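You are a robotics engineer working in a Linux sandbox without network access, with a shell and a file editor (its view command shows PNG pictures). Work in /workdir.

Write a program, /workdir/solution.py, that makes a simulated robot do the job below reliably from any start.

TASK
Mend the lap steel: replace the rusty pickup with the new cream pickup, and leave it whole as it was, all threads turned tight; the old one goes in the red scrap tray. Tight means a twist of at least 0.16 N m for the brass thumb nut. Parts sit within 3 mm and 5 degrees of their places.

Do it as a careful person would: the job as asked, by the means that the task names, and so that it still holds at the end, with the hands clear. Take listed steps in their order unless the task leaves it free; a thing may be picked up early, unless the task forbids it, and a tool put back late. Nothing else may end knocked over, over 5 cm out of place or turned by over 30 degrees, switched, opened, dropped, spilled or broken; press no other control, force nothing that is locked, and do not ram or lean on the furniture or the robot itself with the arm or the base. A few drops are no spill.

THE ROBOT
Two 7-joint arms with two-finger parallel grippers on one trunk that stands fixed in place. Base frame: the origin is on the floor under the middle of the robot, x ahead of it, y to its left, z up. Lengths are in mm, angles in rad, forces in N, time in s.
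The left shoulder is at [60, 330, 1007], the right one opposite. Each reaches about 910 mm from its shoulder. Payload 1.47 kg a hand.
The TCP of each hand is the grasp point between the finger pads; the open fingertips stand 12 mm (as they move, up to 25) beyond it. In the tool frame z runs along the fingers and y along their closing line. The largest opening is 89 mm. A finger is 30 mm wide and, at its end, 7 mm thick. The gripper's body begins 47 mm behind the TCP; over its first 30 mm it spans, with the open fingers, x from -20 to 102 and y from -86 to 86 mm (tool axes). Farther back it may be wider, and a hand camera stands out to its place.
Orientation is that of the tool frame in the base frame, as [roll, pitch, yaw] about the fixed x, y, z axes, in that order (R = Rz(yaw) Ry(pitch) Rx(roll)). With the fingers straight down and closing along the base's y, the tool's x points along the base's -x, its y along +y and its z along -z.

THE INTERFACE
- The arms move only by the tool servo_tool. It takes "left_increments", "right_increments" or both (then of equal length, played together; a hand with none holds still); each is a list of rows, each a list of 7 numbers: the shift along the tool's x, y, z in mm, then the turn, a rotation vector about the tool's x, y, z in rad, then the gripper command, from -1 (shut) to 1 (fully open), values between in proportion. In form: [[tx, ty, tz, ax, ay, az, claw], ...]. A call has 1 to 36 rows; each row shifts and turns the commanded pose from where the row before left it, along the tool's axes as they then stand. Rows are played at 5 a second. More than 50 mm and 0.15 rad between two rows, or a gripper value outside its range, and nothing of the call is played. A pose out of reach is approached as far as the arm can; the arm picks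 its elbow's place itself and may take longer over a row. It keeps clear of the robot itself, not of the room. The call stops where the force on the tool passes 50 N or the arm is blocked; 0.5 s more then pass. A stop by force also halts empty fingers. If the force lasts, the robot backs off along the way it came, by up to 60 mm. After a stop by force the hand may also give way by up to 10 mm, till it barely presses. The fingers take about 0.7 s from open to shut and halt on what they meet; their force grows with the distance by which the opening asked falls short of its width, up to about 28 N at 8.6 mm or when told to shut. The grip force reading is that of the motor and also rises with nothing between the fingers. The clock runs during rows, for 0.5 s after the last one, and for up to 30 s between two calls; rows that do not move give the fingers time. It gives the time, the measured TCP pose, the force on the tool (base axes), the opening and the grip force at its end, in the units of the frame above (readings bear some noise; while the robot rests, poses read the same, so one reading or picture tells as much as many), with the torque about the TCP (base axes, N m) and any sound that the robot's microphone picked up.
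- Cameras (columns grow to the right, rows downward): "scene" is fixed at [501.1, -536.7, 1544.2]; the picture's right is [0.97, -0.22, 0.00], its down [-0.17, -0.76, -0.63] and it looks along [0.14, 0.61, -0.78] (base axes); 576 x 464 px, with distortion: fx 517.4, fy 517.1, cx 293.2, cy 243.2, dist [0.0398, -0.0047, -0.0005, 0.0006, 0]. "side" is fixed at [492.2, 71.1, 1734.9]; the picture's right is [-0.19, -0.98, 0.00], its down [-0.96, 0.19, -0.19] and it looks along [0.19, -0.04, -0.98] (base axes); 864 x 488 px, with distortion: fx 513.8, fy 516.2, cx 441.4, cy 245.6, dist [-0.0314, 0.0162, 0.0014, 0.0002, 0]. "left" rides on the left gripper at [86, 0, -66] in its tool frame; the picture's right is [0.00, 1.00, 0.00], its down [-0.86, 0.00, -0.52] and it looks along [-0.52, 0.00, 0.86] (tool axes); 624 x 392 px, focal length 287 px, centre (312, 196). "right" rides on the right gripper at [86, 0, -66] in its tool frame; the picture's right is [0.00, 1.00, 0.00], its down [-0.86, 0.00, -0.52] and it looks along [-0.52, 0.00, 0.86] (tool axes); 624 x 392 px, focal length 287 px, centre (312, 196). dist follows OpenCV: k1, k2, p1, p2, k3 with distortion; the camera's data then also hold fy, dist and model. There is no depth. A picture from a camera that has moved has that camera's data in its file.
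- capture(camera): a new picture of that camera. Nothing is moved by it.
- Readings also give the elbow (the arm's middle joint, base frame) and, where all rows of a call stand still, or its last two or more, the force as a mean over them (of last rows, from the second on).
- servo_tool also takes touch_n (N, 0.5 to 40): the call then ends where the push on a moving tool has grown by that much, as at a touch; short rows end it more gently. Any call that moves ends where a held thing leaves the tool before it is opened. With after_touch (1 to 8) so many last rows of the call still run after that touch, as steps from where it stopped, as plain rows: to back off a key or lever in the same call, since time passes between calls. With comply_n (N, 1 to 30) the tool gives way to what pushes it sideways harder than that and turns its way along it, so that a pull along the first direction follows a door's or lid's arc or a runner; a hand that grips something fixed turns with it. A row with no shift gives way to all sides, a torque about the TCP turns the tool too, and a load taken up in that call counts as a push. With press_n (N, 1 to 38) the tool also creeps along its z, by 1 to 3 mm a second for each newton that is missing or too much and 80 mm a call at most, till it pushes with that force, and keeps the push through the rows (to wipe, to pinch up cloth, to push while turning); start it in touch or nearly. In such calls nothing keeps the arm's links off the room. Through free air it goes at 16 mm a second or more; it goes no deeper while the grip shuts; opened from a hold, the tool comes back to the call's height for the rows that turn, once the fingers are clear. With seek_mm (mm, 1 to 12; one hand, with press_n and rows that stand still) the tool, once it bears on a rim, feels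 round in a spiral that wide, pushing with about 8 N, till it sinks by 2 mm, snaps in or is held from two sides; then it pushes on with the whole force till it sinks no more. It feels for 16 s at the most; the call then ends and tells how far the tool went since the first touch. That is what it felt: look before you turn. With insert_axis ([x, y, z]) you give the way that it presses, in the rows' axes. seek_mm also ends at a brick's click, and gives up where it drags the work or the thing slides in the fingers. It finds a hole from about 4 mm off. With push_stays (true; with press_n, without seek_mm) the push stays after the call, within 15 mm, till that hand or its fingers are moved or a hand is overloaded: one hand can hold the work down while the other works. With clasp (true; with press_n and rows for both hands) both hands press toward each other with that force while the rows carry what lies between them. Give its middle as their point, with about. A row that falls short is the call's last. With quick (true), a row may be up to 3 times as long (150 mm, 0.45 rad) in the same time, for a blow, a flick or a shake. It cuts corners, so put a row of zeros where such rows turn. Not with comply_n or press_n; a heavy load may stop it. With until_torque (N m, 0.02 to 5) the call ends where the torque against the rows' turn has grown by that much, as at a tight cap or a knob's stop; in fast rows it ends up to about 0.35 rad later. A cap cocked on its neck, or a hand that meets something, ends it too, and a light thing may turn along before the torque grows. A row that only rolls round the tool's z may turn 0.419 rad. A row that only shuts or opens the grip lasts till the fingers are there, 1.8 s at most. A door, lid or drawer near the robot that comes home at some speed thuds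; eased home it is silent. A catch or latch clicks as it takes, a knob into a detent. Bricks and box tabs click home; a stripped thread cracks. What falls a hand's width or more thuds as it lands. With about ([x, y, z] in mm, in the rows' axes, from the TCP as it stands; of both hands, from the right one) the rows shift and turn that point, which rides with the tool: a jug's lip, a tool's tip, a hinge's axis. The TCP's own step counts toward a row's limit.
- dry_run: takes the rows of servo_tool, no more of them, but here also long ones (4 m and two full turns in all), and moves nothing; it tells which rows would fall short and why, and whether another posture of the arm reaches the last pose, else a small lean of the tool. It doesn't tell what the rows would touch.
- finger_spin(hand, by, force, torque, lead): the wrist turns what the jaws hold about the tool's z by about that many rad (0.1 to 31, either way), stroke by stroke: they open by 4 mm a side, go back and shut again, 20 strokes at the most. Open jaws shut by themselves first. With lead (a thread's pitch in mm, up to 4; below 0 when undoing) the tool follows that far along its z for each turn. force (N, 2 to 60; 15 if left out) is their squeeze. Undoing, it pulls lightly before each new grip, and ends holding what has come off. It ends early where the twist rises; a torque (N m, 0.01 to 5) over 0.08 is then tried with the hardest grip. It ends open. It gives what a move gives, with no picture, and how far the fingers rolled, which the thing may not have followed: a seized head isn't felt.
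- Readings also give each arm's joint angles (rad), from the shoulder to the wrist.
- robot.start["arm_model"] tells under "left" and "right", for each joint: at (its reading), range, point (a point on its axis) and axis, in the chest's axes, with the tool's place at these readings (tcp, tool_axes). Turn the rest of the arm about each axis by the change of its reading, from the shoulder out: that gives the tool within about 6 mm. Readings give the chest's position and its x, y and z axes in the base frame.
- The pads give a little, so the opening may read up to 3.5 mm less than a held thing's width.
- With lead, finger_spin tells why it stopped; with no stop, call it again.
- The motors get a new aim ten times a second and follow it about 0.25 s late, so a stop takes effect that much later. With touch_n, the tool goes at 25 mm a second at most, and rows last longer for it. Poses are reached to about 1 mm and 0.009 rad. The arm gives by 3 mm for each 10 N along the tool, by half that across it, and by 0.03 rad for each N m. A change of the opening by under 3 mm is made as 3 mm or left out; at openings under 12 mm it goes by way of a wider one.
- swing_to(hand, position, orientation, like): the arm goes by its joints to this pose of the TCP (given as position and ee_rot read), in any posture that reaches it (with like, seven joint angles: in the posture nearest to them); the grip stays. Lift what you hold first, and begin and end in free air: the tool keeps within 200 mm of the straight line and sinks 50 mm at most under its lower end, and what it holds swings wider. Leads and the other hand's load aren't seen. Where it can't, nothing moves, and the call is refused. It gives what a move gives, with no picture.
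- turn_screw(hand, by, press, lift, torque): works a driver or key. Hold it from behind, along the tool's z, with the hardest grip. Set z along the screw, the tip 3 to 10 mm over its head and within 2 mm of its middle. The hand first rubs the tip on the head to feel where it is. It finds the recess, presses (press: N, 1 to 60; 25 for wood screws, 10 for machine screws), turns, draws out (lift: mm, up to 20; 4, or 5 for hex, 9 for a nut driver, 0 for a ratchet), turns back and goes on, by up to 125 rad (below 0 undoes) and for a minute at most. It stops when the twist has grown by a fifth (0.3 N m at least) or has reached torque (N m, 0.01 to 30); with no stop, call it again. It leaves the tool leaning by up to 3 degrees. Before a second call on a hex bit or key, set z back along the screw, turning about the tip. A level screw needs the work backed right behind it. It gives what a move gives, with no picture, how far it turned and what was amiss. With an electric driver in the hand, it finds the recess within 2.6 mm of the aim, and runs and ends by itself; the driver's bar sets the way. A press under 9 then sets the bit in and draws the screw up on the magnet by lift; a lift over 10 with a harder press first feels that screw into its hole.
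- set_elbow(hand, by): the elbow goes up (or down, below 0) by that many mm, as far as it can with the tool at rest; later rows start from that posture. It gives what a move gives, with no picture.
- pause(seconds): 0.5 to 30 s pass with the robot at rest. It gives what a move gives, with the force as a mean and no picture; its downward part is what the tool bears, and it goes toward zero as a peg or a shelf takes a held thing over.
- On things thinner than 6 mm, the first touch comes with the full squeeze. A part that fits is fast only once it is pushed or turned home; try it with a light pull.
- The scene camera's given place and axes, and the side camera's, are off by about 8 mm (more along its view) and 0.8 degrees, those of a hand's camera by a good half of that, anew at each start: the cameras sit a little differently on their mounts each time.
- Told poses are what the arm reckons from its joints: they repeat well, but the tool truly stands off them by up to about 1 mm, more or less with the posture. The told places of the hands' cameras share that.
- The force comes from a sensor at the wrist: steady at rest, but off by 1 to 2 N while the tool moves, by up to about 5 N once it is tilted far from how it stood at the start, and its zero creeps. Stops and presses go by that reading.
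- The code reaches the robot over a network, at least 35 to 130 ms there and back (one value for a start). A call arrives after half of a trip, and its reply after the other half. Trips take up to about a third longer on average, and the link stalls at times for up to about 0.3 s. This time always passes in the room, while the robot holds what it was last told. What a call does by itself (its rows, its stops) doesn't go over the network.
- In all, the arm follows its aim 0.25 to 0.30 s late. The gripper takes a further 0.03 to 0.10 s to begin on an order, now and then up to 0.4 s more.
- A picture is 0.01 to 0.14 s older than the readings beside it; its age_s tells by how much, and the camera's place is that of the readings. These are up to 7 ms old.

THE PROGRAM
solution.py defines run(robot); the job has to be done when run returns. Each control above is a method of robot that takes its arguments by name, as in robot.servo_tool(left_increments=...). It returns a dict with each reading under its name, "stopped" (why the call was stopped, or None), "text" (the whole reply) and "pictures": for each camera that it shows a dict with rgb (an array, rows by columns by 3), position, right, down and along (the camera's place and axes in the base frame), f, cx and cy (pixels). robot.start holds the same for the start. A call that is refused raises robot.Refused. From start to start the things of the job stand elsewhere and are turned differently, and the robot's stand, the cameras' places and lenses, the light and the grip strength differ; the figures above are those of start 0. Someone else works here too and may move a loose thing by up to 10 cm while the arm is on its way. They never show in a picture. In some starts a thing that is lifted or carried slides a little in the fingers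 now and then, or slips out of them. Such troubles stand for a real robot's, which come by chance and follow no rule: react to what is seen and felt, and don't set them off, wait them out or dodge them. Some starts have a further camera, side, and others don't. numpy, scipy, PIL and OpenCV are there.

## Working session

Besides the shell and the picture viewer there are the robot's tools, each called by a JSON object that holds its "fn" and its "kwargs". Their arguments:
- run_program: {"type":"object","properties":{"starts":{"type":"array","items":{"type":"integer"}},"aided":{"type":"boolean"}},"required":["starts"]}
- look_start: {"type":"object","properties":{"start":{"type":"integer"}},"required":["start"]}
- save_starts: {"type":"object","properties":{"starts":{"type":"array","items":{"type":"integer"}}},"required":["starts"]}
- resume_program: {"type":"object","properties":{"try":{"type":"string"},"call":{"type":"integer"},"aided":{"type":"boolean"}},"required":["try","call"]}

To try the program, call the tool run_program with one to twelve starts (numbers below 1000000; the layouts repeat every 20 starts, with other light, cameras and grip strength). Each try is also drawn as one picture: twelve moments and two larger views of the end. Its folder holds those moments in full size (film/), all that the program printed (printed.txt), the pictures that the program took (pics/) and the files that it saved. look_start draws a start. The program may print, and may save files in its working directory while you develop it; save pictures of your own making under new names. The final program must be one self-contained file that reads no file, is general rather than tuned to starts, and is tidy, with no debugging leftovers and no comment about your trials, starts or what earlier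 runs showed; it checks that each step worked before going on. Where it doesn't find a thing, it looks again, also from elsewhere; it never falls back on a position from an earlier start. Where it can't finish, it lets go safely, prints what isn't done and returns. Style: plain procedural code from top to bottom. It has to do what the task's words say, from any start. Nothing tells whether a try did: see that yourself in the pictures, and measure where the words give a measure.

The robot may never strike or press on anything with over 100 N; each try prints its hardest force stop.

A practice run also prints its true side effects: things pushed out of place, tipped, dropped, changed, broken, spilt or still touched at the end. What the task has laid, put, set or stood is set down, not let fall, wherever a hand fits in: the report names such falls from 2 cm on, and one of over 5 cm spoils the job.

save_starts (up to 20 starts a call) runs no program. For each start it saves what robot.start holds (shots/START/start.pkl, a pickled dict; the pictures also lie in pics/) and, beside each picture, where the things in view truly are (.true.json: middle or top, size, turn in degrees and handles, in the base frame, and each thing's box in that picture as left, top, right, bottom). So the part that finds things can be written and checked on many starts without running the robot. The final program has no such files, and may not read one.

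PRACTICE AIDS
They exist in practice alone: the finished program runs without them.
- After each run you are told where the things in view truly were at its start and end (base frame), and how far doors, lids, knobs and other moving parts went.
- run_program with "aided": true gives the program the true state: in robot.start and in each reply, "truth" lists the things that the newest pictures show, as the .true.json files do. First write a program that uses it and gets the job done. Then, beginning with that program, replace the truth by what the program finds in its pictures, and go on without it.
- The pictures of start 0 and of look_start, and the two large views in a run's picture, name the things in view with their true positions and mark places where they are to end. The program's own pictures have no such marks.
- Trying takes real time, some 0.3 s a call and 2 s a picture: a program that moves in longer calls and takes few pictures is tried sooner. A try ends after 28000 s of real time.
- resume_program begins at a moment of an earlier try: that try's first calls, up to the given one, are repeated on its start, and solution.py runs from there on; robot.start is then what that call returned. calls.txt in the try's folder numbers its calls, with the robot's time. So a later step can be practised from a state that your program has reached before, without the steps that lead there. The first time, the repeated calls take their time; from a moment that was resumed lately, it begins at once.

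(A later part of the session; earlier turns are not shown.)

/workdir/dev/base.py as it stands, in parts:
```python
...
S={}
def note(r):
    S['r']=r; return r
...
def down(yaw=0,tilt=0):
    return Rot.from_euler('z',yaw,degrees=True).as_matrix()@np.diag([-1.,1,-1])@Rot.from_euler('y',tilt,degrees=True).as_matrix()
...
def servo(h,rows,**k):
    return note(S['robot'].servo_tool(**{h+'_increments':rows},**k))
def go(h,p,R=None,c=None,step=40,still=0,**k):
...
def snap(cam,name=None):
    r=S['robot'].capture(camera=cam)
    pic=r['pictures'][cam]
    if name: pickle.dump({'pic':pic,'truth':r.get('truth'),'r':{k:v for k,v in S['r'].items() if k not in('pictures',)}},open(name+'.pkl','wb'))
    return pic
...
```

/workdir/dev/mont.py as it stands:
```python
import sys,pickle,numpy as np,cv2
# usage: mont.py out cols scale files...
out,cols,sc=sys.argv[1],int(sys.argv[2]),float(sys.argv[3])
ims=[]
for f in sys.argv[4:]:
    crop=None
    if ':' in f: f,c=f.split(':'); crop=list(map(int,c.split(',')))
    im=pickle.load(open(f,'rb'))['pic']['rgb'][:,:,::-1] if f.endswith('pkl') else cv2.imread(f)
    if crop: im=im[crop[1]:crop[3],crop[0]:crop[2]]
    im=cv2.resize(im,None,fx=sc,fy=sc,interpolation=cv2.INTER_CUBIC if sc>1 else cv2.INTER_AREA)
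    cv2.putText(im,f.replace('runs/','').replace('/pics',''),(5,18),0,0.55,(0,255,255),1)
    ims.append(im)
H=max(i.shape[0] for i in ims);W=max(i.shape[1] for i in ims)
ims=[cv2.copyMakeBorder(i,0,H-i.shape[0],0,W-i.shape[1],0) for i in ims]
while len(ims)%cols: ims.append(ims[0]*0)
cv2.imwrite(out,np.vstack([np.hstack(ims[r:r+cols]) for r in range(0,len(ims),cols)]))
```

```bash
cd /workdir; R=$(ls -d runs/* | tail -1); echo $R; cat $R/printed.txt | cut -c1-130; python3 dev/mont.py v/m1.png 5 0.6 $R/m*.pkl
```

```text
runs/006_start0
go [620  60 900] t 240.9 p [619.7, 60.3, 900.6] rot [3.14, 0.002, 3.141] F [-0.4, -0.2, -0.8] M [0.02, -0.05, 0.0] op 24.0 28.0  
go [620  60 900] t 243.1 p [620.2, 59.7, 900.3] rot [-3.136, 0.002, 2.096] F [0.0, 0.1, -0.8] M [-0.01, 0.0, 0.0] op 24.0 28.3  
go [600 100 780] t 244.5 p [600.2, 100.0, 779.4] rot [3.137, 0.002, 1.571] F [-0.2, -0.3, -0.5] M [0.03, -0.03, 0.01] op 24.0 27.9
go [600 100 760] t 245.9 p [600.1, 100.5, 776.6] rot [3.135, 0.004, 1.573] F [-0.1, 0.0, 0.4] M [-0.04, 0.01, 0.0] op 24.0 27.7 ST
grip 45 t 247.7 p [600.2, 100.5, 776.6] rot [-3.14, 0.002, 1.573] F [-0.2, 0.0, 0.1] M [0.0, -0.02, 0.0] op 45.1 0.1  
go [600 100 900] t 249.1 p [599.8, 98.6, 900.1] rot [-3.14, 0.0, 1.571] F [0.2, -0.2, 0.2] M [0.02, 0.03, 0.0] op 88.8 0.0  
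go [600 100 800] t 250.7 p [600.2, 100.9, 799.8] rot [-3.14, 0.0, 1.571] F [0.1, 0.0, 0.3] M [0.0, 0.01, 0.01] op 88.8 0.1  
0 [1.339, 1.531, -1.635, 1.621, 1.527, 1.635, 1.285]
go [600 100 800] t 253.4 p [599.5, 99.9, 799.5] rot [-3.141, 0.0, 0.522] F [0.0, -0.2, 0.2] M [0.03, 0.01, 0.01] op 88.8 0.0  
1 [1.344, 1.52, -1.625, 1.627, 1.517, 1.621, 0.237]
go [600 100 800] t 256.1 p [600.6, 100.2, 800.6] rot [-3.142, -0.002, -0.522] F [-0.1, 0.0, 0.1] M [-0.01, -0.01, 0.0] op 88.8 0.1
2 [1.342, 1.492, -1.602, 1.623, 1.491, 1.597, -0.805]
go [600 100 900] t 257.7 p [600.2, 100.2, 900.3] rot [-3.142, -0.002, -0.522] F [0.0, 0.1, 0.1] M [0.0, 0.0, 0.0] op 88.8 0.1  
3 [1.311, 1.365, -1.733, 1.538, 1.368, 1.735, -0.782]
go [700 200 850] t 259.6 p [700.3, 199.7, 850.1] rot [-3.138, -0.002, -0.005] F [-0.3, -0.1, 0.1] M [0.02, -0.05, 0.0] op 88.8 0.0
4 [0.897, 1.435, -1.641, 1.218, 1.464, 1.679, -0.337]
go [735 200 850] t 263.1 p [734.9, 199.5, 849.5] rot [3.14, -0.003, 1.571] F [-0.1, 0.2, 0.0] M [-0.02, -0.01, 0.0] op 88.8 0.0  
5 [0.721, 1.435, -1.62, 0.944, 1.485, 1.686, 1.339]
go [735 170 850] t 265.0 p [735.3, 169.6, 850.4] rot [-3.142, 0.0, 2.091] F [-0.1, 0.1, 0.1] M [-0.01, -0.01, 0.0] op 88.8 0.0  
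6 [0.717, 1.438, -1.627, 0.871, 1.506, 1.698, 1.929]
go [735 200 900] t 266.9 p [734.8, 200.8, 899.7] rot [-3.14, 0.002, 1.578] F [-0.3, 0.0, -0.1] M [0.01, -0.04, 0.0] op 88.8 0.1  
7 [0.663, 1.346, -1.611, 0.843, 1.429, 1.752, 1.381]
go [735 200 850] t 269.5 p [735.6, 199.8, 850.3] rot [-3.138, -0.002, 2.613] F [0.1, -0.1, 0.0] M [0.02, 0.03, 0.01] op 88.8 0.0  
8 [0.707, 1.436, -1.627, 0.929, 1.497, 1.698, 2.384]
go [735 200 830] t 271.4 p [734.9, 199.9, 829.5] rot [3.138, -0.002, -3.14] F [0.2, -0.1, 0.2] M [0.02, 0.03, 0.0] op 88.8 0.0  
9 [0.728, 1.477, -1.632, 0.963, 1.524, 1.676, 2.904]
go [780 200 850] t 272.5 p [764.1, 201.2, 844.0] rot [3.138, 0.007, -3.141] F [-0.2, 0.2, 0.1] M [-0.02, -0.02, 0.0] op 88.8 0.1  
10 [0.48, 1.445, -1.599, 0.56, 1.525, 1.686, 3.058]
go [735 120 860] t 273.6 p [748.2, 158.8, 851.9] rot [-3.134, 0.005, 3.136] F [0.3, -0.3, -0.2] M [0.06, 0.04, -0.01] op 88.8 0.1 
11 [0.613, 1.463, -1.695, 0.686, 1.606, 1.73, 3.06]
go [700 200 900] t 275.1 p [699.7, 200.0, 900.1] rot [-3.141, 0.005, -3.138] F [0.0, 0.3, 0.0] M [-0.04, 0.01, 0.0] op 88.8 0.1  
12 [0.862, 1.412, -1.754, 1.157, 1.496, 1.796, 2.826]
go [700 200 930] t 276.8 p [699.6, 199.5, 929.9] rot [3.138, 0.346, 3.138] F [0.1, 0.0, 0.1] M [0.01, 0.02, 0.0] op 88.8 0.0  
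13 [1.154, 1.494, -1.836, 1.606, 1.635, 1.524, 2.681]
go [700 200 900] t 278.4 p [697.7, 201.1, 905.8] rot [-3.14, -0.199, 3.14] F [0.1, 0.3, -0.1] M [-0.03, 0.01, 0.03] op 88.8 0.0  
14 [0.497, 1.339, -1.642, 0.572, 1.484, 2.004, 3.042]
go [650 390 900] t 280.6 p [650.1, 390.1, 900.5] rot [3.141, -0.005, -3.138] F [0.1, 0.1, -0.1] M [-0.01, 0.0, 0.0] op 88.8 0.1  
15 [0.756, 1.482, -1.847, 1.494, 1.496, 1.857, 2.382]
go [650 390 820] t 282.2 p [650.0, 390.4, 819.4] rot [3.142, -0.005, 3.136] F [0.1, 0.0, 0.1] M [0.01, 0.02, 0.0] op 88.8 0.1  
16 [0.798, 1.595, -1.745, 1.578, 1.592, 1.749, 2.361]
go [650 390 820] t 284.5 p [650.2, 389.4, 820.2] rot [3.139, 0.002, 2.36] F [0.2, 0.1, 0.2] M [-0.01, 0.04, 0.0] op 88.8 0.1  
17 [0.803, 1.602, -1.752, 1.587, 1.602, 1.751, 1.583]
go [650 390 820] t 286.8 p [650.0, 390.3, 820.5] rot [3.139, 0.003, 1.569] F [0.0, 0.0, 0.3] M [0.0, 0.01, 0.01] op 88.8 0.0  
18 [0.799, 1.606, -1.756, 1.587, 1.607, 1.758, 0.791]
go [660 420 820] t 288.5 p [659.8, 419.3, 820.1] rot [3.142, 0.344, 1.569] F [0.0, 0.0, 0.0] M [0.0, 0.0, 0.0] op 88.8 0.0  
19 [0.527, 1.468, -1.627, 1.422, 1.7, 1.909, 0.714]
go [620 300 830] t 290.3 p [619.7, 300.2, 830.1] rot [3.137, 0.0, 1.574] F [0.0, 0.0, -0.1] M [0.01, 0.0, 0.0] op 88.8 0.1  
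20 [1.049, 1.611, -1.777, 1.737, 1.58, 1.777, 0.894]
go [620 300 830] t 293.8 p [620.2, 300.5, 829.8] rot [-3.14, 0.004, -0.002] F [-0.1, -0.1, 0.3] M [0.03, -0.01, 0.01] op 88.8 0.1 
21 [1.044, 1.6, -1.768, 1.724, 1.566, 1.772, -0.681]
go [620 300 830] t 297.3 p [620.4, 300.7, 830.2] rot [3.136, -0.005, -1.574] F [0.3, -0.2, -0.1] M [0.04, 0.04, 0.01] op 88.8 0.0 
22 [1.038, 1.607, -1.777, 1.723, 1.578, 1.787, -2.253]
go [620 300 900] t 298.8 p [619.6, 299.9, 899.7] rot [-3.14, 0.0, -1.573] F [-0.1, 0.0, 0.0] M [0.01, -0.01, 0.0] op 88.8 0.0  
23 [1.009, 1.522, -1.883, 1.663, 1.491, 1.874, -2.248]
go [735 200 850] t 300.8 p [735.5, 200.5, 850.2] rot [-3.138, 0.002, -1.564] F [0.0, 0.1, -0.1] M [0.0, 0.0, 0.0] op 88.8 0.0  
24 [0.712, 1.497, -1.744, 0.946, 1.613, 1.749, -1.801]
go [735 200 860] t 303.1 p [735.0, 200.2, 859.4] rot [3.141, 0.002, -2.356] F [0.3, 0.0, 0.0] M [0.0, 0.04, 0.0] op 88.8 0.0  
25 [0.7, 1.497, -1.778, 0.929, 1.637, 1.78, -2.587]
go [735 200 900] t 305.6 p [734.7, 200.4, 899.9] rot [-3.14, 0.346, -1.573] F [-0.2, 0.0, -0.1] M [0.02, -0.01, 0.0] op 88.8 0.0  
26 [0.581, 1.443, -1.862, 0.518, 1.405, 1.831, -1.597]
go [594 -16 900] t 308.1 p [593.9, -17.0, 900.4] rot [3.14, 0.005, -2.091] F [-0.1, 0.3, 0.1] M [-0.03, 0.0, 0.0] op 88.8 0.1  
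27 [1.274, 1.503, -1.883, 1.251, 1.6, 1.887, -2.077]
go [594 -16 800] t 309.8 p [593.8, -16.1, 799.5] rot [3.136, -0.005, -2.1] F [0.0, 0.3, 0.0] M [-0.04, 0.01, 0.0] op 88.8 0.1  
28 [1.328, 1.651, -1.777, 1.356, 1.698, 1.759, -2.107]
go [594 -16 800] t 311.6 p [593.6, -15.9, 800.0] rot [-3.14, -0.005, -1.573] F [-0.2, 0.2, 0.1] M [-0.02, -0.03, 0.0] op 88.8 0.0 
29 [1.34, 1.639, -1.759, 1.37, 1.682, 1.74, -1.585]
go [594 -16 800] t 315.1 p [593.8, -15.7, 799.7] rot [3.14, 0.0, -3.136] F [-0.1, 0.0, -0.1] M [0.02, 0.0, 0.0] op 88.8 0.1  
30 [1.185, 1.981, -2.231, 1.393, 2.166, 2.073, -3.044]
go [ 560 -120  900] t 316.4 p [581.7, -53.9, 836.9] rot [-3.142, 0.0, -3.136] F [-0.1, 0.2, 0.2] M [-0.02, -0.02, 0.01] op 88.8 0.
31 [1.194, 1.88, -2.257, 1.292, 2.128, 2.089, -2.971]
go [ 540 -150  850] t 317.2 p [581.6, -53.9, 836.8] rot [-3.142, 0.0, -3.136] F [-0.2, 0.2, 0.2] M [-0.02, -0.03, 0.01] op 88.8 0.
32 [1.196, 1.88, -2.255, 1.292, 2.128, 2.089, -2.971]
```

View /workdir/v/m1.png

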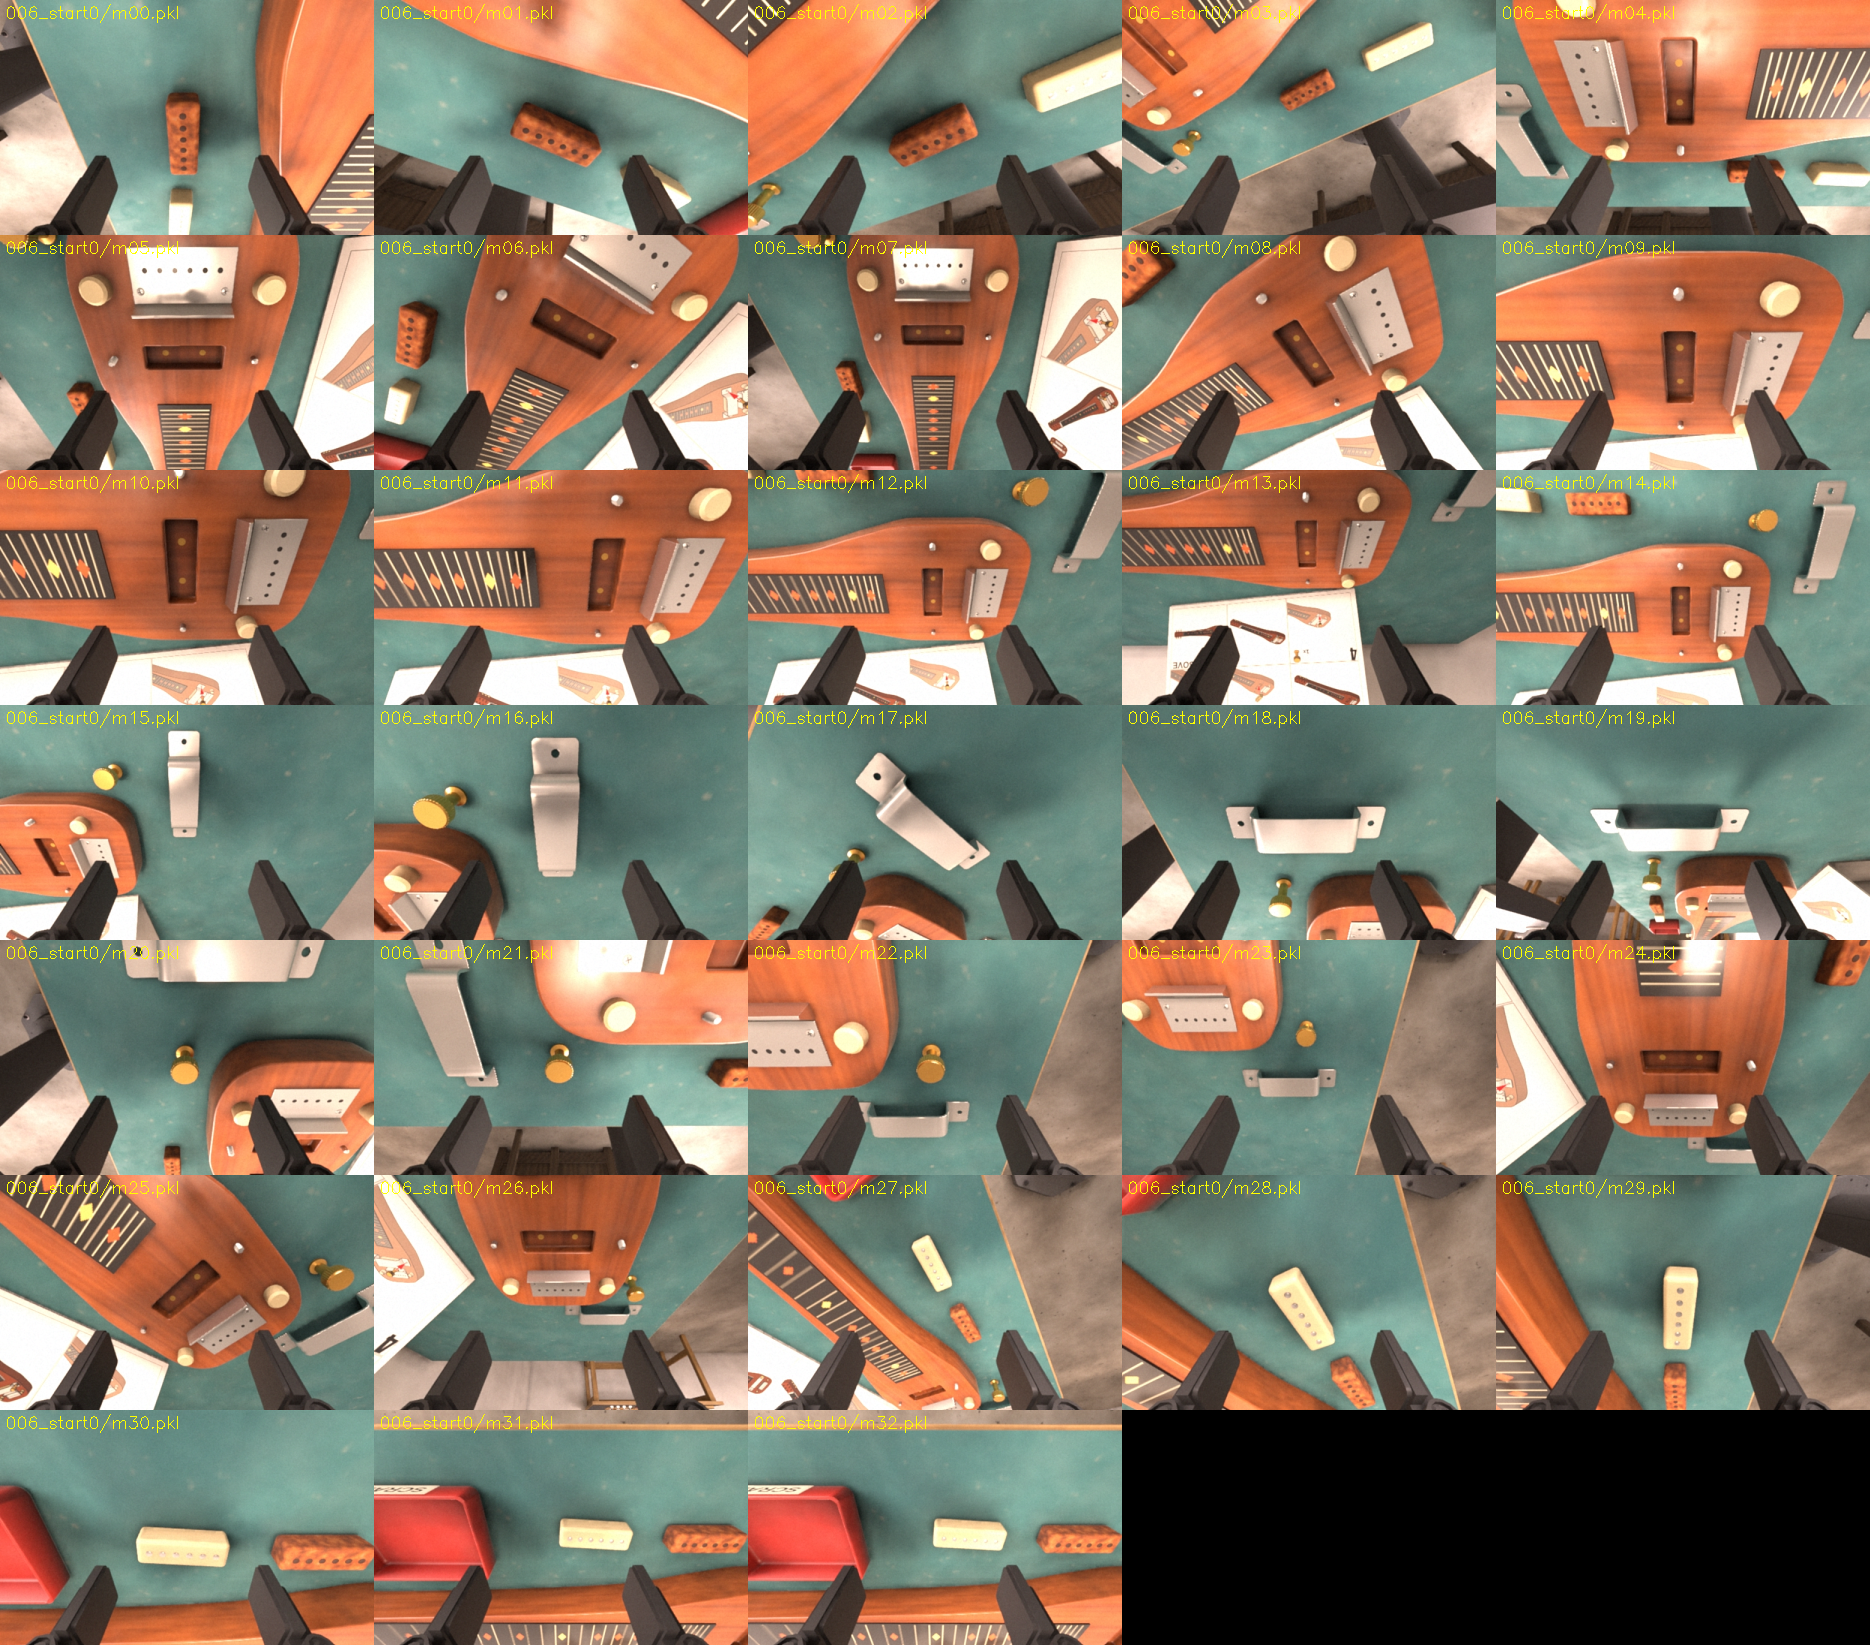

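```bash
cd /workdir; cat > dev/ba.py <<'E'
import pickle,glob,numpy as np,cv2
from scipy.spatial.transform import Rotation as Rot
from scipy.optimize import least_squares
np.set_printoptions(precision=3,suppress=True,linewidth=160)
fs=sorted(glob.glob('runs/006_start0/m*.pkl'))[:31]
D=[pickle.load(open(f,'rb')) for f in fs]
for d in D[:4]:
    p=d['pic'];r=d['r'];R=Rot.from_euler('xyz',r['left_ee_rot']).as_matrix()
    C=np.array([p['right'],p['down'],p['along']]).T
    print(R.T@(p['position']-r['left_position']),(R.T@C).ravel(),p['f'],p['age_s'], list(p))
sift=cv2.SIFT_create(contrastThreshold=0.015)
K=[]
for d in D:
    g=cv2.cvtColor(d['pic']['rgb'],cv2.COLOR_RGB2GRAY)
    m=np.full(g.shape,255,np.uint8); m[245:,:200]=0; m[245:,405:]=0
    K.append(sift.detectAndCompute(g,m))
def cam(p,x):
    C=np.array([p['right'],p['down'],p['along']]).T
    return p['position']+C@x[:3], C@Rot.from_rotvec(x[3:6]/100).as_matrix()
def rays(p,uv,x):
    o,C=cam(p,x); v=np.c_[(uv-[p['cx']+x[6],p['cy']+x[7]])/(p['f']*(1+x[8]/100)),np.ones(len(uv))]@C.T
    return o,v/np.linalg.norm(v,axis=1)[:,None]
P=[]
def res1(i,j,a,b,x):
    o1,v1=rays(D[i]['pic'],a,x);o2,v2=rays(D[j]['pic'],b,x)
    out=[]
    return o1,v1,o2,v2
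bf=cv2.BFMatcher()
for i in range(len(D)):
  for j in range(i):
    ms=[m for m,n in bf.knnMatch(K[i][1],K[j][1],k=2) if m.distance<0.75*n.distance]
    if len(ms)<5: continue
    a=np.array([K[i][0][m.queryIdx].pt for m in ms]);b=np.array([K[j][0][m.trainIdx].pt for m in ms])
    o1,v1,o2,v2=res1(i,j,a,b,np.zeros(9))
    for z in (740,783):
        A=o1+v1*((z-o1[2])/v1[:,2])[:,None];B=o2+v2*((z-o2[2])/v2[:,2])[:,None]
        ok=(np.linalg.norm(A-B,axis=1)<12)
        if ok.any(): P.append((i,j,a[ok],b[ok],z))
print(sum(len(p[2]) for p in P))
def res(x,free):
    x=x.copy()
    if not free: x[6:9]=0
    out=[]
    for i,j,a,b,z in P:
        o1,v1,o2,v2=res1(i,j,a,b,x)
        n=np.cross(v1,v2); s=np.linalg.norm(n,axis=1)
        out.append((n@(o2-o1))/np.maximum(s,0.15))
    return np.concatenate(out+[x*1e-3])
for free in (0,1):
    x=np.zeros(9)
    for fs_ in (2,0.3):
        s=least_squares(res,x,args=(free,),loss='cauchy',f_scale=fs_);x=s.x
    print(x,np.median(abs(s.fun)),s.cost)
    if not free: np.save('dev/x0.npy',x)
E
python3 dev/ba.py; cat shots/0/pics/000_left.true.json | cut -c1-100; grep -h -o '"name": "leaflet"[^}]*' shots/*/pics/*.true.json | sort | uniq -c | cut -c1-170 | head -30
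```

```text
[ 86.3     0.411 -67.001] [ 0.    -0.856 -0.517  1.     0.001 -0.002  0.002 -0.517  0.856] 287.3 0.012 ['position', 'right', 'down', 'along', 'f', 'cx', 'cy', 'age_s', 'rgb']
[ 86.662   0.319 -66.9  ] [-0.    -0.856 -0.518  1.     0.    -0.001  0.001 -0.518  0.856] 287.3 0.015 ['position', 'right', 'down', 'along', 'f', 'cx', 'cy', 'age_s', 'rgb']
[ 86.896  -0.158 -66.826] [ 0.    -0.855 -0.519  1.     0.     0.    -0.    -0.519  0.855] 287.3 0.017 ['position', 'right', 'down', 'along', 'f', 'cx', 'cy', 'age_s', 'rgb']
[ 86.908   0.065 -66.326] [ 0.001 -0.854 -0.52   1.     0.001  0.    -0.    -0.52   0.854] 287.3 0.014 ['position', 'right', 'down', 'along', 'f', 'cx', 'cy', 'age_s', 'rgb']
3756
[ 3.456 -1.719 -0.756 -0.622 -0.223  0.222  0.     0.     0.   ] 0.3051532239273195 265.22969432231366
[ 3.355 -1.769 -0.891 -0.652 -0.353  0.24  -0.581  0.045  0.129] 0.3083325622858284 264.6491284475059
{"time_s": 0.0, "things": [{"name": "new cream pickup", "centre": [594.0, -16.0, 751.0], "size": [24
```

```bash
cd /workdir; cat > dev/e6.py <<'E'
def run(robot):
    S['robot']=robot; note(robot.start)
    h='left'
    go(h,[650,200,900],down(90));go(h,[690,200,850],down(180),still=3)
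    k=0
    rng=np.random.default_rng(0)
    steps=[[0,0,0]]+[[0.25,0,0]]*6+[[-0.25,0,0]]*6+[[0,0.25,0]]*6+[[0,-0.25,0]]*6+[[5,0,0],[-5,0,0],[0,5,0],[0,-5,0],[-5,0,0],[5,0,0],[0,0,-30],[0,0,30],[0,30,0],[0,-30,0]]
    c=np.zeros(3)
    for d in steps:
        c+=d
        servo(h,[[*map(float,d),0,0,0,1]]+[[0,0,0,0,0,0,1]]*1)
        S['r']['cmd']=c.copy()
        snap(h,'n%02d'%k);k+=1
E
cat dev/base.py dev/e6.py > solution.py
cat > dev/an6.py <<'E'
import pickle,glob,numpy as np,cv2,sys
from scipy.spatial.transform import Rotation as Rot
np.set_printoptions(precision=2,suppress=True,linewidth=200,floatmode='fixed',sign=' ')
R=sorted(glob.glob('runs/*'))[-1]
D=[pickle.load(open(f,'rb')) for f in sorted(glob.glob(R+'/n*.pkl'))]
g=lambda d:cv2.GaussianBlur(cv2.cvtColor(d['pic']['rgb'],cv2.COLOR_RGB2GRAY),(0,0),0.8)
g0=g(D[0]);m=np.zeros(g0.shape,np.uint8);m[10:235,60:560]=255
pts=cv2.goodFeaturesToTrack(g0,200,0.03,6,mask=m)
p0=D[0]['pic'];C0=np.array([p0['right'],p0['down'],p0['along']]).T
v=np.c_[(pts[:,0]-[p0['cx'],p0['cy']])/p0['f'],np.ones(len(pts))]@C0.T
X=p0['position']+v*((784-p0['position'][2])/v[:,2])[:,None]
for d in D:
    p=d['pic'];r=d['r'];C=np.array([p['right'],p['down'],p['along']]).T
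    q,st,_=cv2.calcOpticalFlowPyrLK(g0,g(d),pts,None,winSize=(15,15),maxLevel=3)
    v=np.c_[(q[:,0]-[p['cx'],p['cy']])/p['f'],np.ones(len(pts))]@C0.T
    Y=p0['position']+v*((784-p0['position'][2])/v[:,2])[:,None]
    Rt=Rot.from_euler('xyz',r['left_ee_rot']).as_matrix();R0=Rot.from_euler('xyz',D[0]['r']['left_ee_rot']).as_matrix()
    print('cmd',r['cmd']*[1,-1,-1],'tcp',np.array(r['left_position'])-D[0]['r']['left_position'],'cam',p['position']-p0['position'],'img',np.median(X-Y,axis=0)[:2],'mrad tcp',Rot.from_matrix(Rt@R0.T).as_rotvec()*1e3,'cam',Rot.from_matrix(C@C0.T).as_rotvec()*1e3)
E
```

```text
(no output)
```

{"fn": "run_program", "kwargs": {"starts": [0], "aided": true}}

```text
start 0: the program ran to its end; ended at 45 s after 72 calls; force stops 0; side effects: none; picture: runs/007_start0/film.png
truly, at the start (base frame, mm): new cream pickup middle [594.0, -16.0, 751.0], turned 176.0 degrees; chrome hand rest middle [735.0, 200.0, 794.0], turned -90.0 degrees; brass thumb nut middle [671.0, 200.0, 803.0], turned -90.0 degrees; rusty pickup middle [735.0, 200.0, 783.0], turned -90.0 degrees; scrap top [595.0, -200.0, 744.0], turned -90.0 degrees; red scrap tray middle [595.0, -200.0, 755.0], turned -90.0 degrees; lap steel guitar middle [735.0, -82.0, 768.0], turned -90.0 degrees
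truly, at the end (base frame, mm): new cream pickup middle [594.0, -16.0, 751.0], turned 176.0 degrees; chrome hand rest middle [735.0, 200.0, 794.0], turned -90.0 degrees; brass thumb nut middle [671.0, 200.0, 803.0], turned -90.0 degrees; rusty pickup middle [735.0, 200.0, 783.0], turned -90.0 degrees; scrap top [595.0, -200.0, 744.0], turned -90.0 degrees; lap steel guitar middle [735.0, -82.0, 768.0], turned -90.0 degrees; leaflet middle [995.0, 100.0, 873.0], turned -81.0 degrees; red scrap tray middle [595.0, -200.0, 755.0], turned -90.0 degrees
go [650 200 900] t 3.0 p [650.1, 200.5, 900.5] rot [3.141, -0.002, -1.569] F [0.5, 0.0, 0.7] M [-0.01, 0.06, -0.01] op 88.8 0.1  
go [690 200 850] t 6.7 p [690.0, 199.5, 849.5] rot [-3.14, 0.002, -0.003] F [0.5, 0.3, 0.4] M [-0.04, 0.07, -0.01] op 88.8 0.0
```

```bash
cd /workdir; python3 dev/an6.py
```

```text
cmd [ 0.00 -0.00 -0.00] tcp [ 0.00  0.00  0.00] cam [ 0.00  0.00  0.00] img [ 0.00  0.00] mrad tcp [ 0.00  0.00  0.00] cam [ 0.00 -0.00  0.00]
cmd [ 0.25 -0.00 -0.00] tcp [ 0.00  0.00  0.00] cam [ 0.00  0.00  0.00] img [ 0.00 -0.01] mrad tcp [ 0.00  0.00  0.00] cam [ 0.05  0.05 -0.00]
cmd [ 0.50 -0.00 -0.00] tcp [ 0.00  0.00  0.00] cam [ 0.00  0.00  0.00] img [ 0.01  0.05] mrad tcp [ 0.00  0.00  0.00] cam [ 0.08 -0.00  0.09]
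cmd [ 0.75 -0.00 -0.00] tcp [ 0.00  0.00  0.00] cam [ 0.00  0.00  0.00] img [ 0.04  0.03] mrad tcp [ 0.00  0.00  0.00] cam [ 0.03  0.03  0.09]
cmd [ 1.00 -0.00 -0.00] tcp [ 0.00  0.00  0.00] cam [ 0.00  0.00  0.00] img [-0.01 -0.02] mrad tcp [ 0.00  0.00  0.00] cam [ 0.00  0.05 -0.00]
cmd [ 1.25 -0.00 -0.00] tcp [ 0.00  0.00  0.00] cam [ 0.00  0.00  0.00] img [ 0.01  0.02] mrad tcp [ 0.00  0.00  0.00] cam [ 0.08 -0.00  0.09]
cmd [ 1.50 -0.00 -0.00] tcp [ 1.20 -0.30 -0.30] cam [ 0.90 -0.30 -0.20] img [ 1.03 -0.23] mrad tcp [ 0.00  0.00  0.00] cam [ 0.15  0.05  0.78]
cmd [ 1.25 -0.00 -0.00] tcp [ 1.20 -0.30 -0.20] cam [ 0.80 -0.30 -0.10] img [ 0.98 -0.22] mrad tcp [ 0.00  0.00  0.00] cam [ 0.15 -0.00  0.78]
cmd [ 1.00 -0.00 -0.00] tcp [ 0.10  0.10 -0.10] cam [ 0.10  0.20 -0.10] img [-0.02  0.00] mrad tcp [ 0.00  0.00  0.00] cam [ 0.13 -0.09  0.09]
cmd [ 0.75 -0.00 -0.00] tcp [ 0.10  0.10 -0.10] cam [ 0.10  0.20 -0.20] img [ 0.01  0.01] mrad tcp [ 0.00  0.00  0.00] cam [ 0.15 -0.03  0.19]
cmd [ 0.50 -0.00 -0.00] tcp [ 0.10  0.10 -0.10] cam [ 0.10  0.20 -0.10] img [ 0.04  0.02] mrad tcp [ 0.00  0.00  0.00] cam [ 0.15 -0.09  0.19]
cmd [ 0.25 -0.00 -0.00] tcp [ 0.10  0.10 -0.10] cam [ 0.10  0.20 -0.10] img [ 0.01  0.01] mrad tcp [ 0.00  0.00  0.00] cam [ 0.10 -0.03  0.14]
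cmd [ 0.00 -0.00 -0.00] tcp [ 0.10  0.10 -0.10] cam [ 0.10  0.20 -0.20] img [ 0.01  0.01] mrad tcp [ 0.00  0.00  0.00] cam [ 0.15 -0.06  0.19]
cmd [ 0.00 -0.25 -0.00] tcp [ 0.10  0.10 -0.10] cam [ 0.10  0.20 -0.20] img [ 0.01  0.06] mrad tcp [ 0.00  0.00  0.00] cam [ 0.15 -0.03  0.19]
cmd [ 0.00 -0.50 -0.00] tcp [ 0.10  0.10 -0.10] cam [ 0.10  0.20 -0.20] img [ 0.00 -0.02] mrad tcp [ 0.00  0.00  0.00] cam [ 0.08 -0.03  0.09]
cmd [ 0.00 -0.75 -0.00] tcp [ 0.10  0.10 -0.10] cam [ 0.10  0.20 -0.20] img [ 0.01  0.00] mrad tcp [ 0.00  0.00  0.00] cam [ 0.15 -0.06  0.19]
cmd [ 0.00 -1.00 -0.00] tcp [ 0.10  0.10 -0.10] cam [ 0.10  0.20 -0.20] img [ 0.01  0.00] mrad tcp [ 0.00  0.00  0.00] cam [ 0.10 -0.03  0.14]
cmd [ 0.00 -1.25 -0.00] tcp [-0.20 -1.10 -0.20] cam [-0.30 -1.10 -0.10] img [-0.23 -1.00] mrad tcp [ 0.00  0.00  0.00] cam [ 0.12 -0.14  0.42]
cmd [ 0.00 -1.50 -0.00] tcp [-0.20 -1.00 -0.20] cam [-0.30 -1.00 -0.10] img [-0.21 -0.97] mrad tcp [ 0.00  0.00  0.00] cam [ 0.12 -0.09  0.47]
cmd [ 0.00 -1.25 -0.00] tcp [-0.20 -1.00 -0.20] cam [-0.30 -1.00 -0.10] img [-0.24 -1.00] mrad tcp [ 0.00  0.00  0.00] cam [ 0.07 -0.09  0.47]
cmd [ 0.00 -1.00 -0.00] tcp [-0.20 -1.00 -0.20] cam [-0.20 -1.00 -0.10] img [-0.17 -0.95] mrad tcp [ 0.00  0.00  0.00] cam [ 0.12 -0.14  0.47]
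cmd [ 0.00 -0.75 -0.00] tcp [-0.20 -1.00 -0.20] cam [-0.20 -1.00 -0.10] img [-0.19 -0.96] mrad tcp [ 0.00  0.00  0.00] cam [ 0.12 -0.14  0.47]
cmd [ 0.00 -0.50 -0.00] tcp [ 0.20  0.00  0.00] cam [-0.10  0.10 -0.10] img [ 0.03  0.14] mrad tcp [ 0.00  0.00  0.00] cam [ 0.27 -0.03  0.25]
cmd [ 0.00 -0.25 -0.00] tcp [ 0.20  0.00  0.00] cam [-0.10  0.00 -0.10] img [ 0.02  0.06] mrad tcp [ 0.00  0.00  0.00] cam [ 0.27 -0.09  0.25]
cmd [ 0.00 -0.00 -0.00] tcp [ 0.20  0.00  0.00] cam [-0.10  0.00 -0.10] img [-0.01  0.04] mrad tcp [ 0.00  0.00  0.00] cam [ 0.27 -0.06  0.25]
cmd [ 5.00 -0.00 -0.00] tcp [ 4.40  0.00 -0.20] cam [ 4.10 -0.10 -0.10] img [ 4.21  0.04] mrad tcp [ 0.00  0.00  0.00] cam [ 0.21 -0.45 -0.01]
cmd [ 0.00 -0.00 -0.00] tcp [ 0.30  0.00 -0.10] cam [-0.30  0.00 -0.30] img [-0.03  0.04] mrad tcp [ 0.00  0.00  0.00] cam [ 0.21 -0.67 -0.01]
cmd [ 0.00 -5.00 -0.00] tcp [-0.60 -4.40 -0.40] cam [-0.70 -4.50 -0.20] img [-0.63 -4.58] mrad tcp [ 0.00  0.00  0.00] cam [ 0.48 -0.36  0.24]
cmd [ 0.00 -0.00 -0.00] tcp [-0.50  0.10  0.00] cam [-0.60  0.30 -0.10] img [-0.71  0.12] mrad tcp [ 0.00  0.00  0.00] cam [ 0.10 -0.31  0.18]
cmd [-5.00 -0.00 -0.00] tcp [-5.50  0.20  0.60] cam [-5.70  0.20  0.70] img [-5.91  0.17] mrad tcp [ 0.00  0.00  0.00] cam [ 0.36 -0.53  0.18]
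cmd [ 0.00 -0.00 -0.00] tcp [-0.20 -0.10  0.50] cam [-0.40 -0.20  0.20] img [-0.46 -0.19] mrad tcp [ 0.00  0.00  0.00] cam [ 0.39 -0.31  0.22]
cmd [ 0.00 -0.00 30.00] tcp [-0.30  0.70 30.60] cam [-0.70  0.70 30.50] img [-11.48   5.76] mrad tcp [-0.01 -2.00 -0.00] cam [-0.47 -1.03  0.68]
cmd [ 0.00 -0.00 -0.00] tcp [-0.80  0.80 -0.50] cam [-0.90  0.60 -0.50] img [-0.89  0.81] mrad tcp [ 0.00  0.00  0.00] cam [ 0.37  0.63 -0.15]
cmd [  0.00 -30.00  -0.00] tcp [ -0.70 -30.20   0.00] cam [ -0.90 -29.90  -0.10] img [-0.95 -2.85] mrad tcp [ 0.00  0.00  0.00] cam [ 0.70  0.36 -0.20]
cmd [ 0.00 -0.00 -0.00] tcp [-0.60  0.40  0.30] cam [-0.90  0.40  0.20] img [-0.85  0.52] mrad tcp [-0.00 -0.00  1.00] cam [-0.02 -0.45  0.45]
```

```bash
cd /workdir; cat > dev/ortho.py <<'E'
import pickle,glob,numpy as np,cv2,sys
from scipy.spatial.transform import Rotation as Rot
X0=np.load('/workdir/dev/x0.npy')
def load(f,x=X0):
    p=dict(pickle.load(open(f,'rb'))['pic'])
    C=np.array([p['right'],p['down'],p['along']]).T
    p['o']=p['position']+C@x[:3]; p['C']=C@Rot.from_rotvec(x[3:6]/100).as_matrix()
    return p
def proj(p,P):
    q=(P-p['o'])@p['C']; return q[...,:2]/q[...,2:]*p['f']+[p['cx'],p['cy']]
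def plane(p,O,U,V,ur,vr,s,grid=10,lab=True):
    u=np.arange(ur[0],ur[1],1/s);v=np.arange(vr[0],vr[1],1/s)
    P=np.array(O)+u[None,:,None]*np.array(U)+v[:,None,None]*np.array(V)
    q=proj(p,P).astype(np.float32)
    im=cv2.remap(p['rgb'][:,:,::-1].copy(),q[...,0],q[...,1],cv2.INTER_CUBIC)
    if grid:
        o=im.copy()
        for a in range(int(np.ceil(ur[0]/grid))*grid,int(ur[1]),grid):
            X=int(round((a-ur[0])*s));cv2.line(o,(X,0),(X,9999),(255,0,0),1)
            cv2.putText(im,str(a),(X+2,12),0,0.38,(0,0,0),3);cv2.putText(im,str(a),(X+2,12),0,0.38,(255,255,255),1)
        for a in range(int(np.ceil(vr[0]/grid))*grid,int(vr[1]),grid):
            Y=int(round((a-vr[0])*s));cv2.line(o,(0,Y),(9999,Y),(255,0,0),1)
            cv2.putText(im,str(a),(0,Y-2),0,0.38,(0,0,0),3);cv2.putText(im,str(a),(0,Y-2),0,0.38,(255,255,255),1)
        m=(o!=im).any(2)&(o==(255,0,0)).all(2)
        im[m]=(im[m]*0.6+o[m]*0.4)
    return im
E
python3 -c "
import sys;sys.path.insert(0,'dev')
from ortho import *
R='runs/006_start0/'
a=plane(load(R+'m12.pkl'),[735,200,782],[0,1,0],[1,0,0],(-220,140),(-95,95),5)
b=plane(load(R+'m04.pkl'),[735,200,782],[0,1,0],[1,0,0],(-220,140),(-95,95),5)
cv2.imwrite('v/m1.png',np.vstack([a,b]))
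"
```

```text
(no output)
```

View /workdir/v/m1.png

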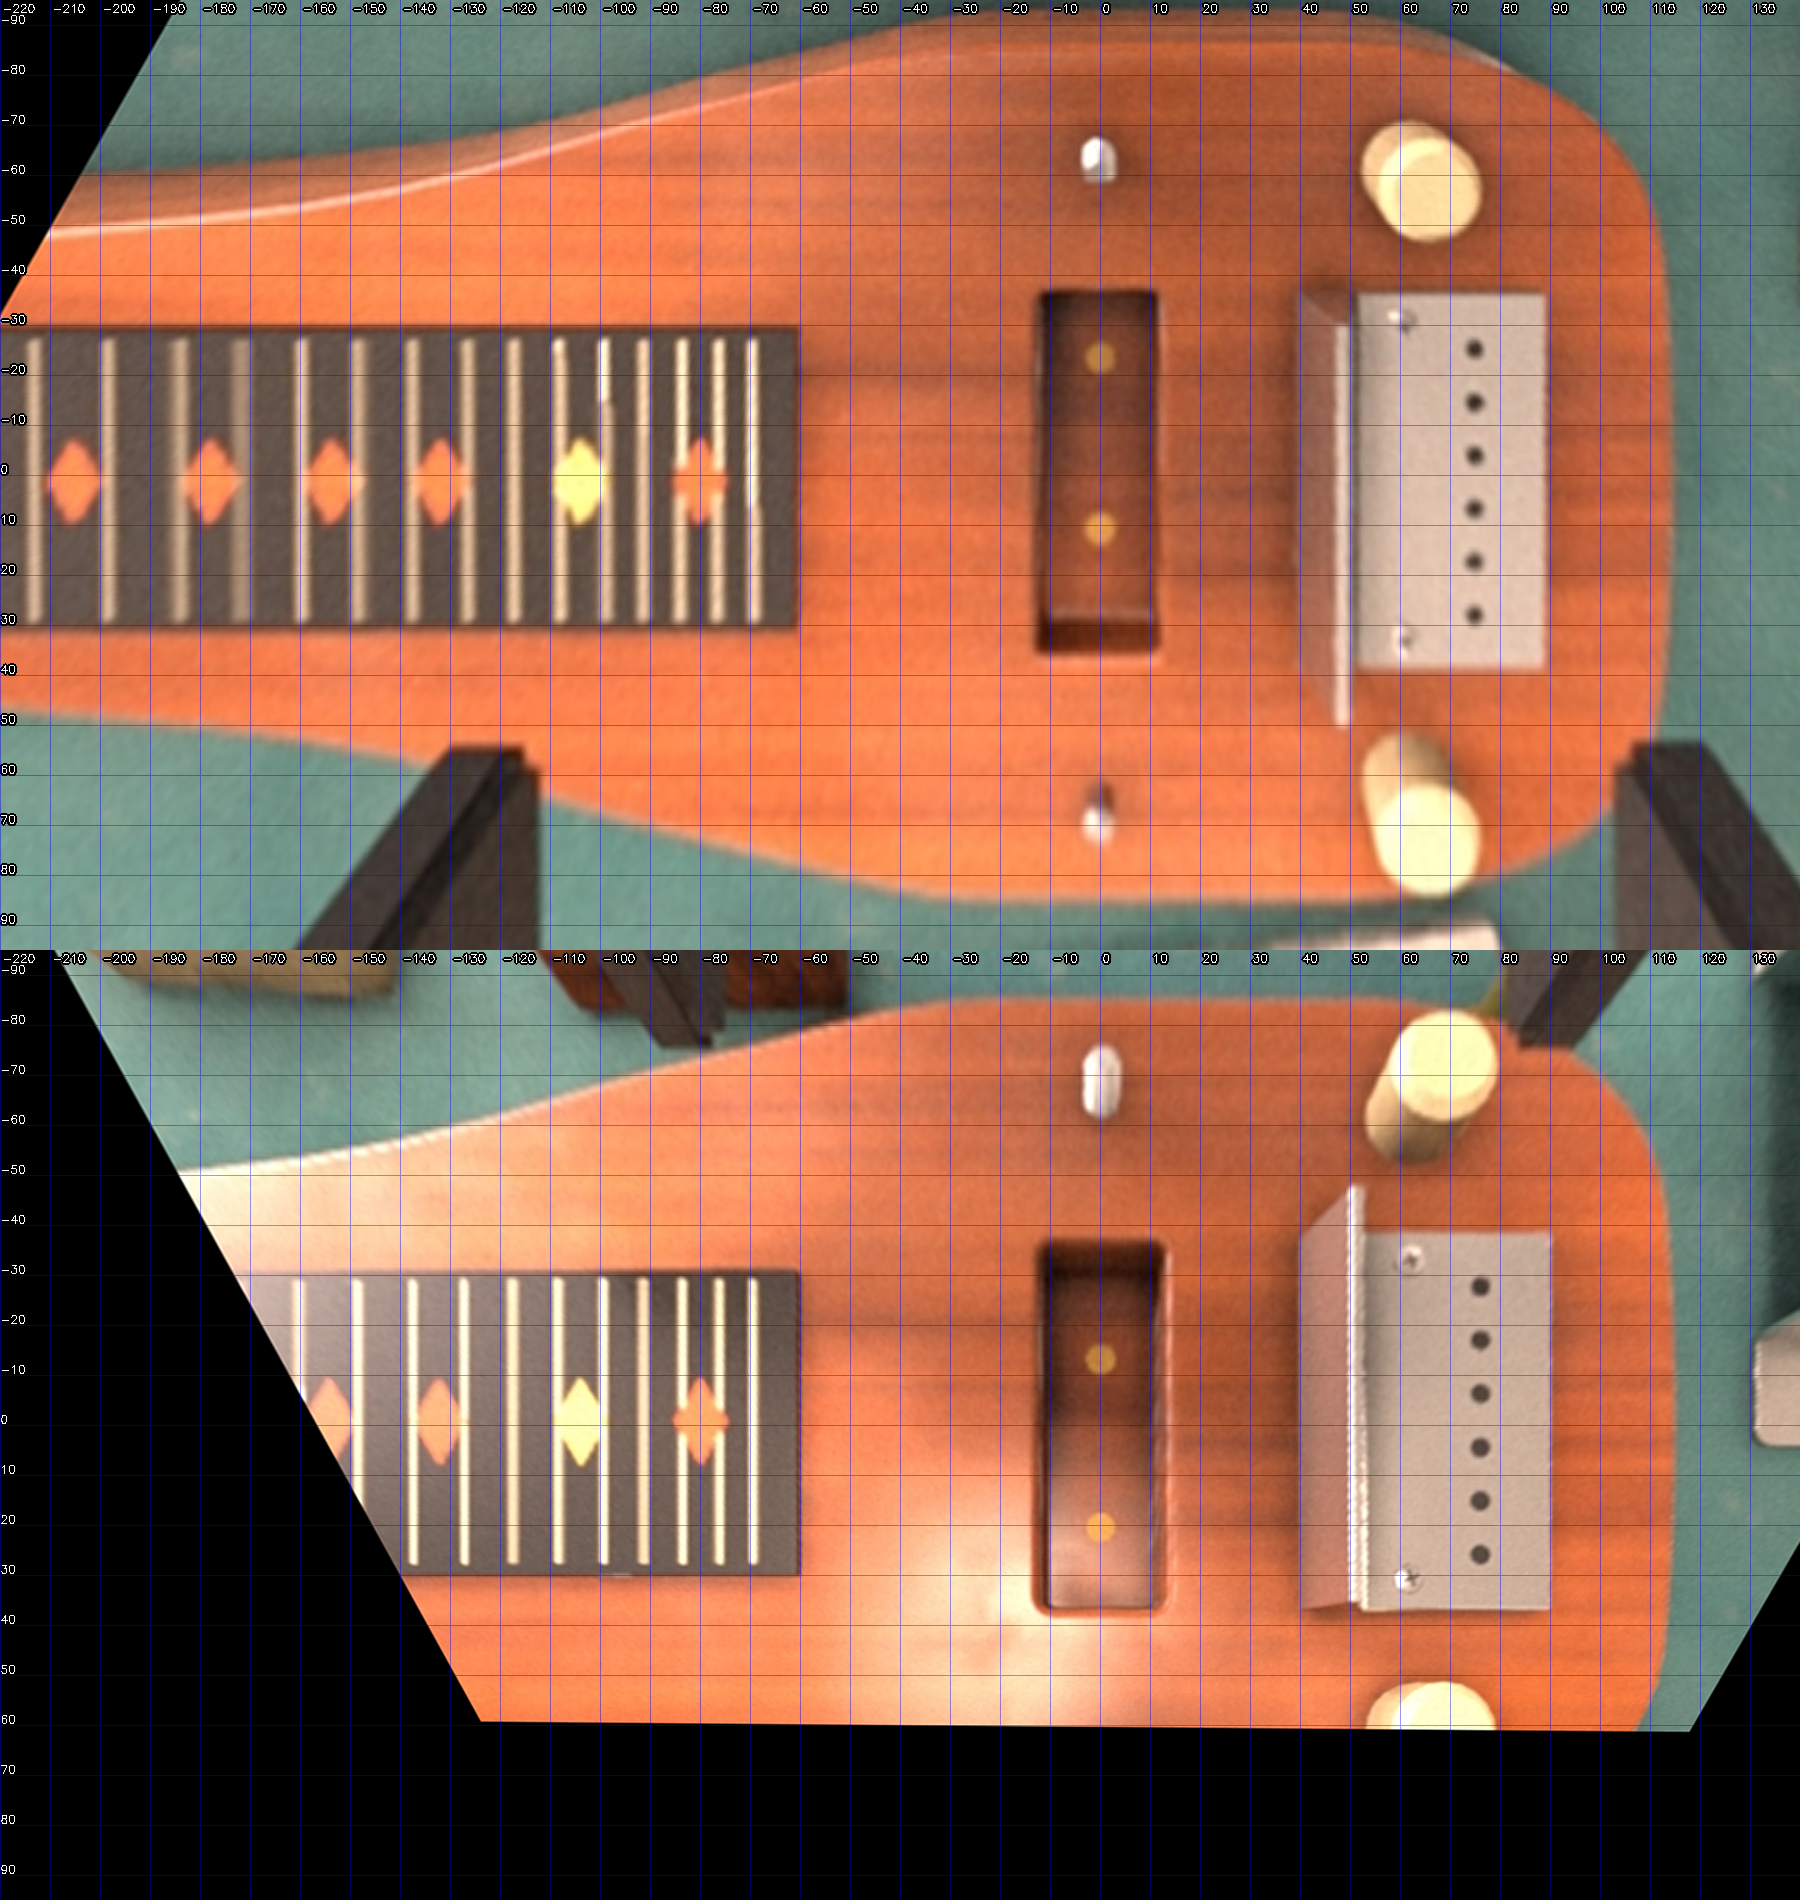

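```bash
cd /workdir; python3 -c "
import sys;sys.path.insert(0,'dev')
from ortho import *
R='runs/006_start0/'
ims=[plane(load(R+'m18.pkl'),[650,389,742],[1,0,0],[0,-1,0],(-85,85),(-25,25),10,5),
plane(load(R+'m15.pkl'),[650,389,742],[1,0,0],[0,-1,0],(-85,85),(-25,25),10,5),
plane(load(R+'m19.pkl'),[650,389+18,740],[1,0,0],[0,0,1],(-85,85),(-8,32),10,5)]
cv2.imwrite('v/m1.png',np.vstack(ims))
ims=[plane(load(R+'m20.pkl'),[621,300,740],[1,0,0],[0,0,1],(-20,20),(-15,55),10,5),
plane(load('runs/003_start0/b1.pkl'),[671,200,784],[1,0,0],[0,0,1],(-20,20),(-15,55),10,5),
plane(load(R+'m05.pkl'),[671,200,782],[1,0,0],[0,0,1],(-20,20),(-15,55),10,5),
plane(load(R+'m05.pkl'),[799,200,782],[1,0,0],[0,0,1],(-20,20),(-15,55),10,5),
]
a=np.hstack(ims)
b=np.hstack([plane(load(R+'m00.pkl'),[600,100,762],[0,1,0],[1,0,0],(-45,45),(-20,20),9,5),plane(load(R+'m29.pkl'),[594,-16,762],[np.sin(.07),np.cos(.07),0],[np.cos(.07),-np.sin(.07),0],(-45,45),(-20,20),9,5)])
cv2.imwrite('v/m2.png',np.vstack([a,b[:,:1600]]))
"
```

```text
(no output)
```

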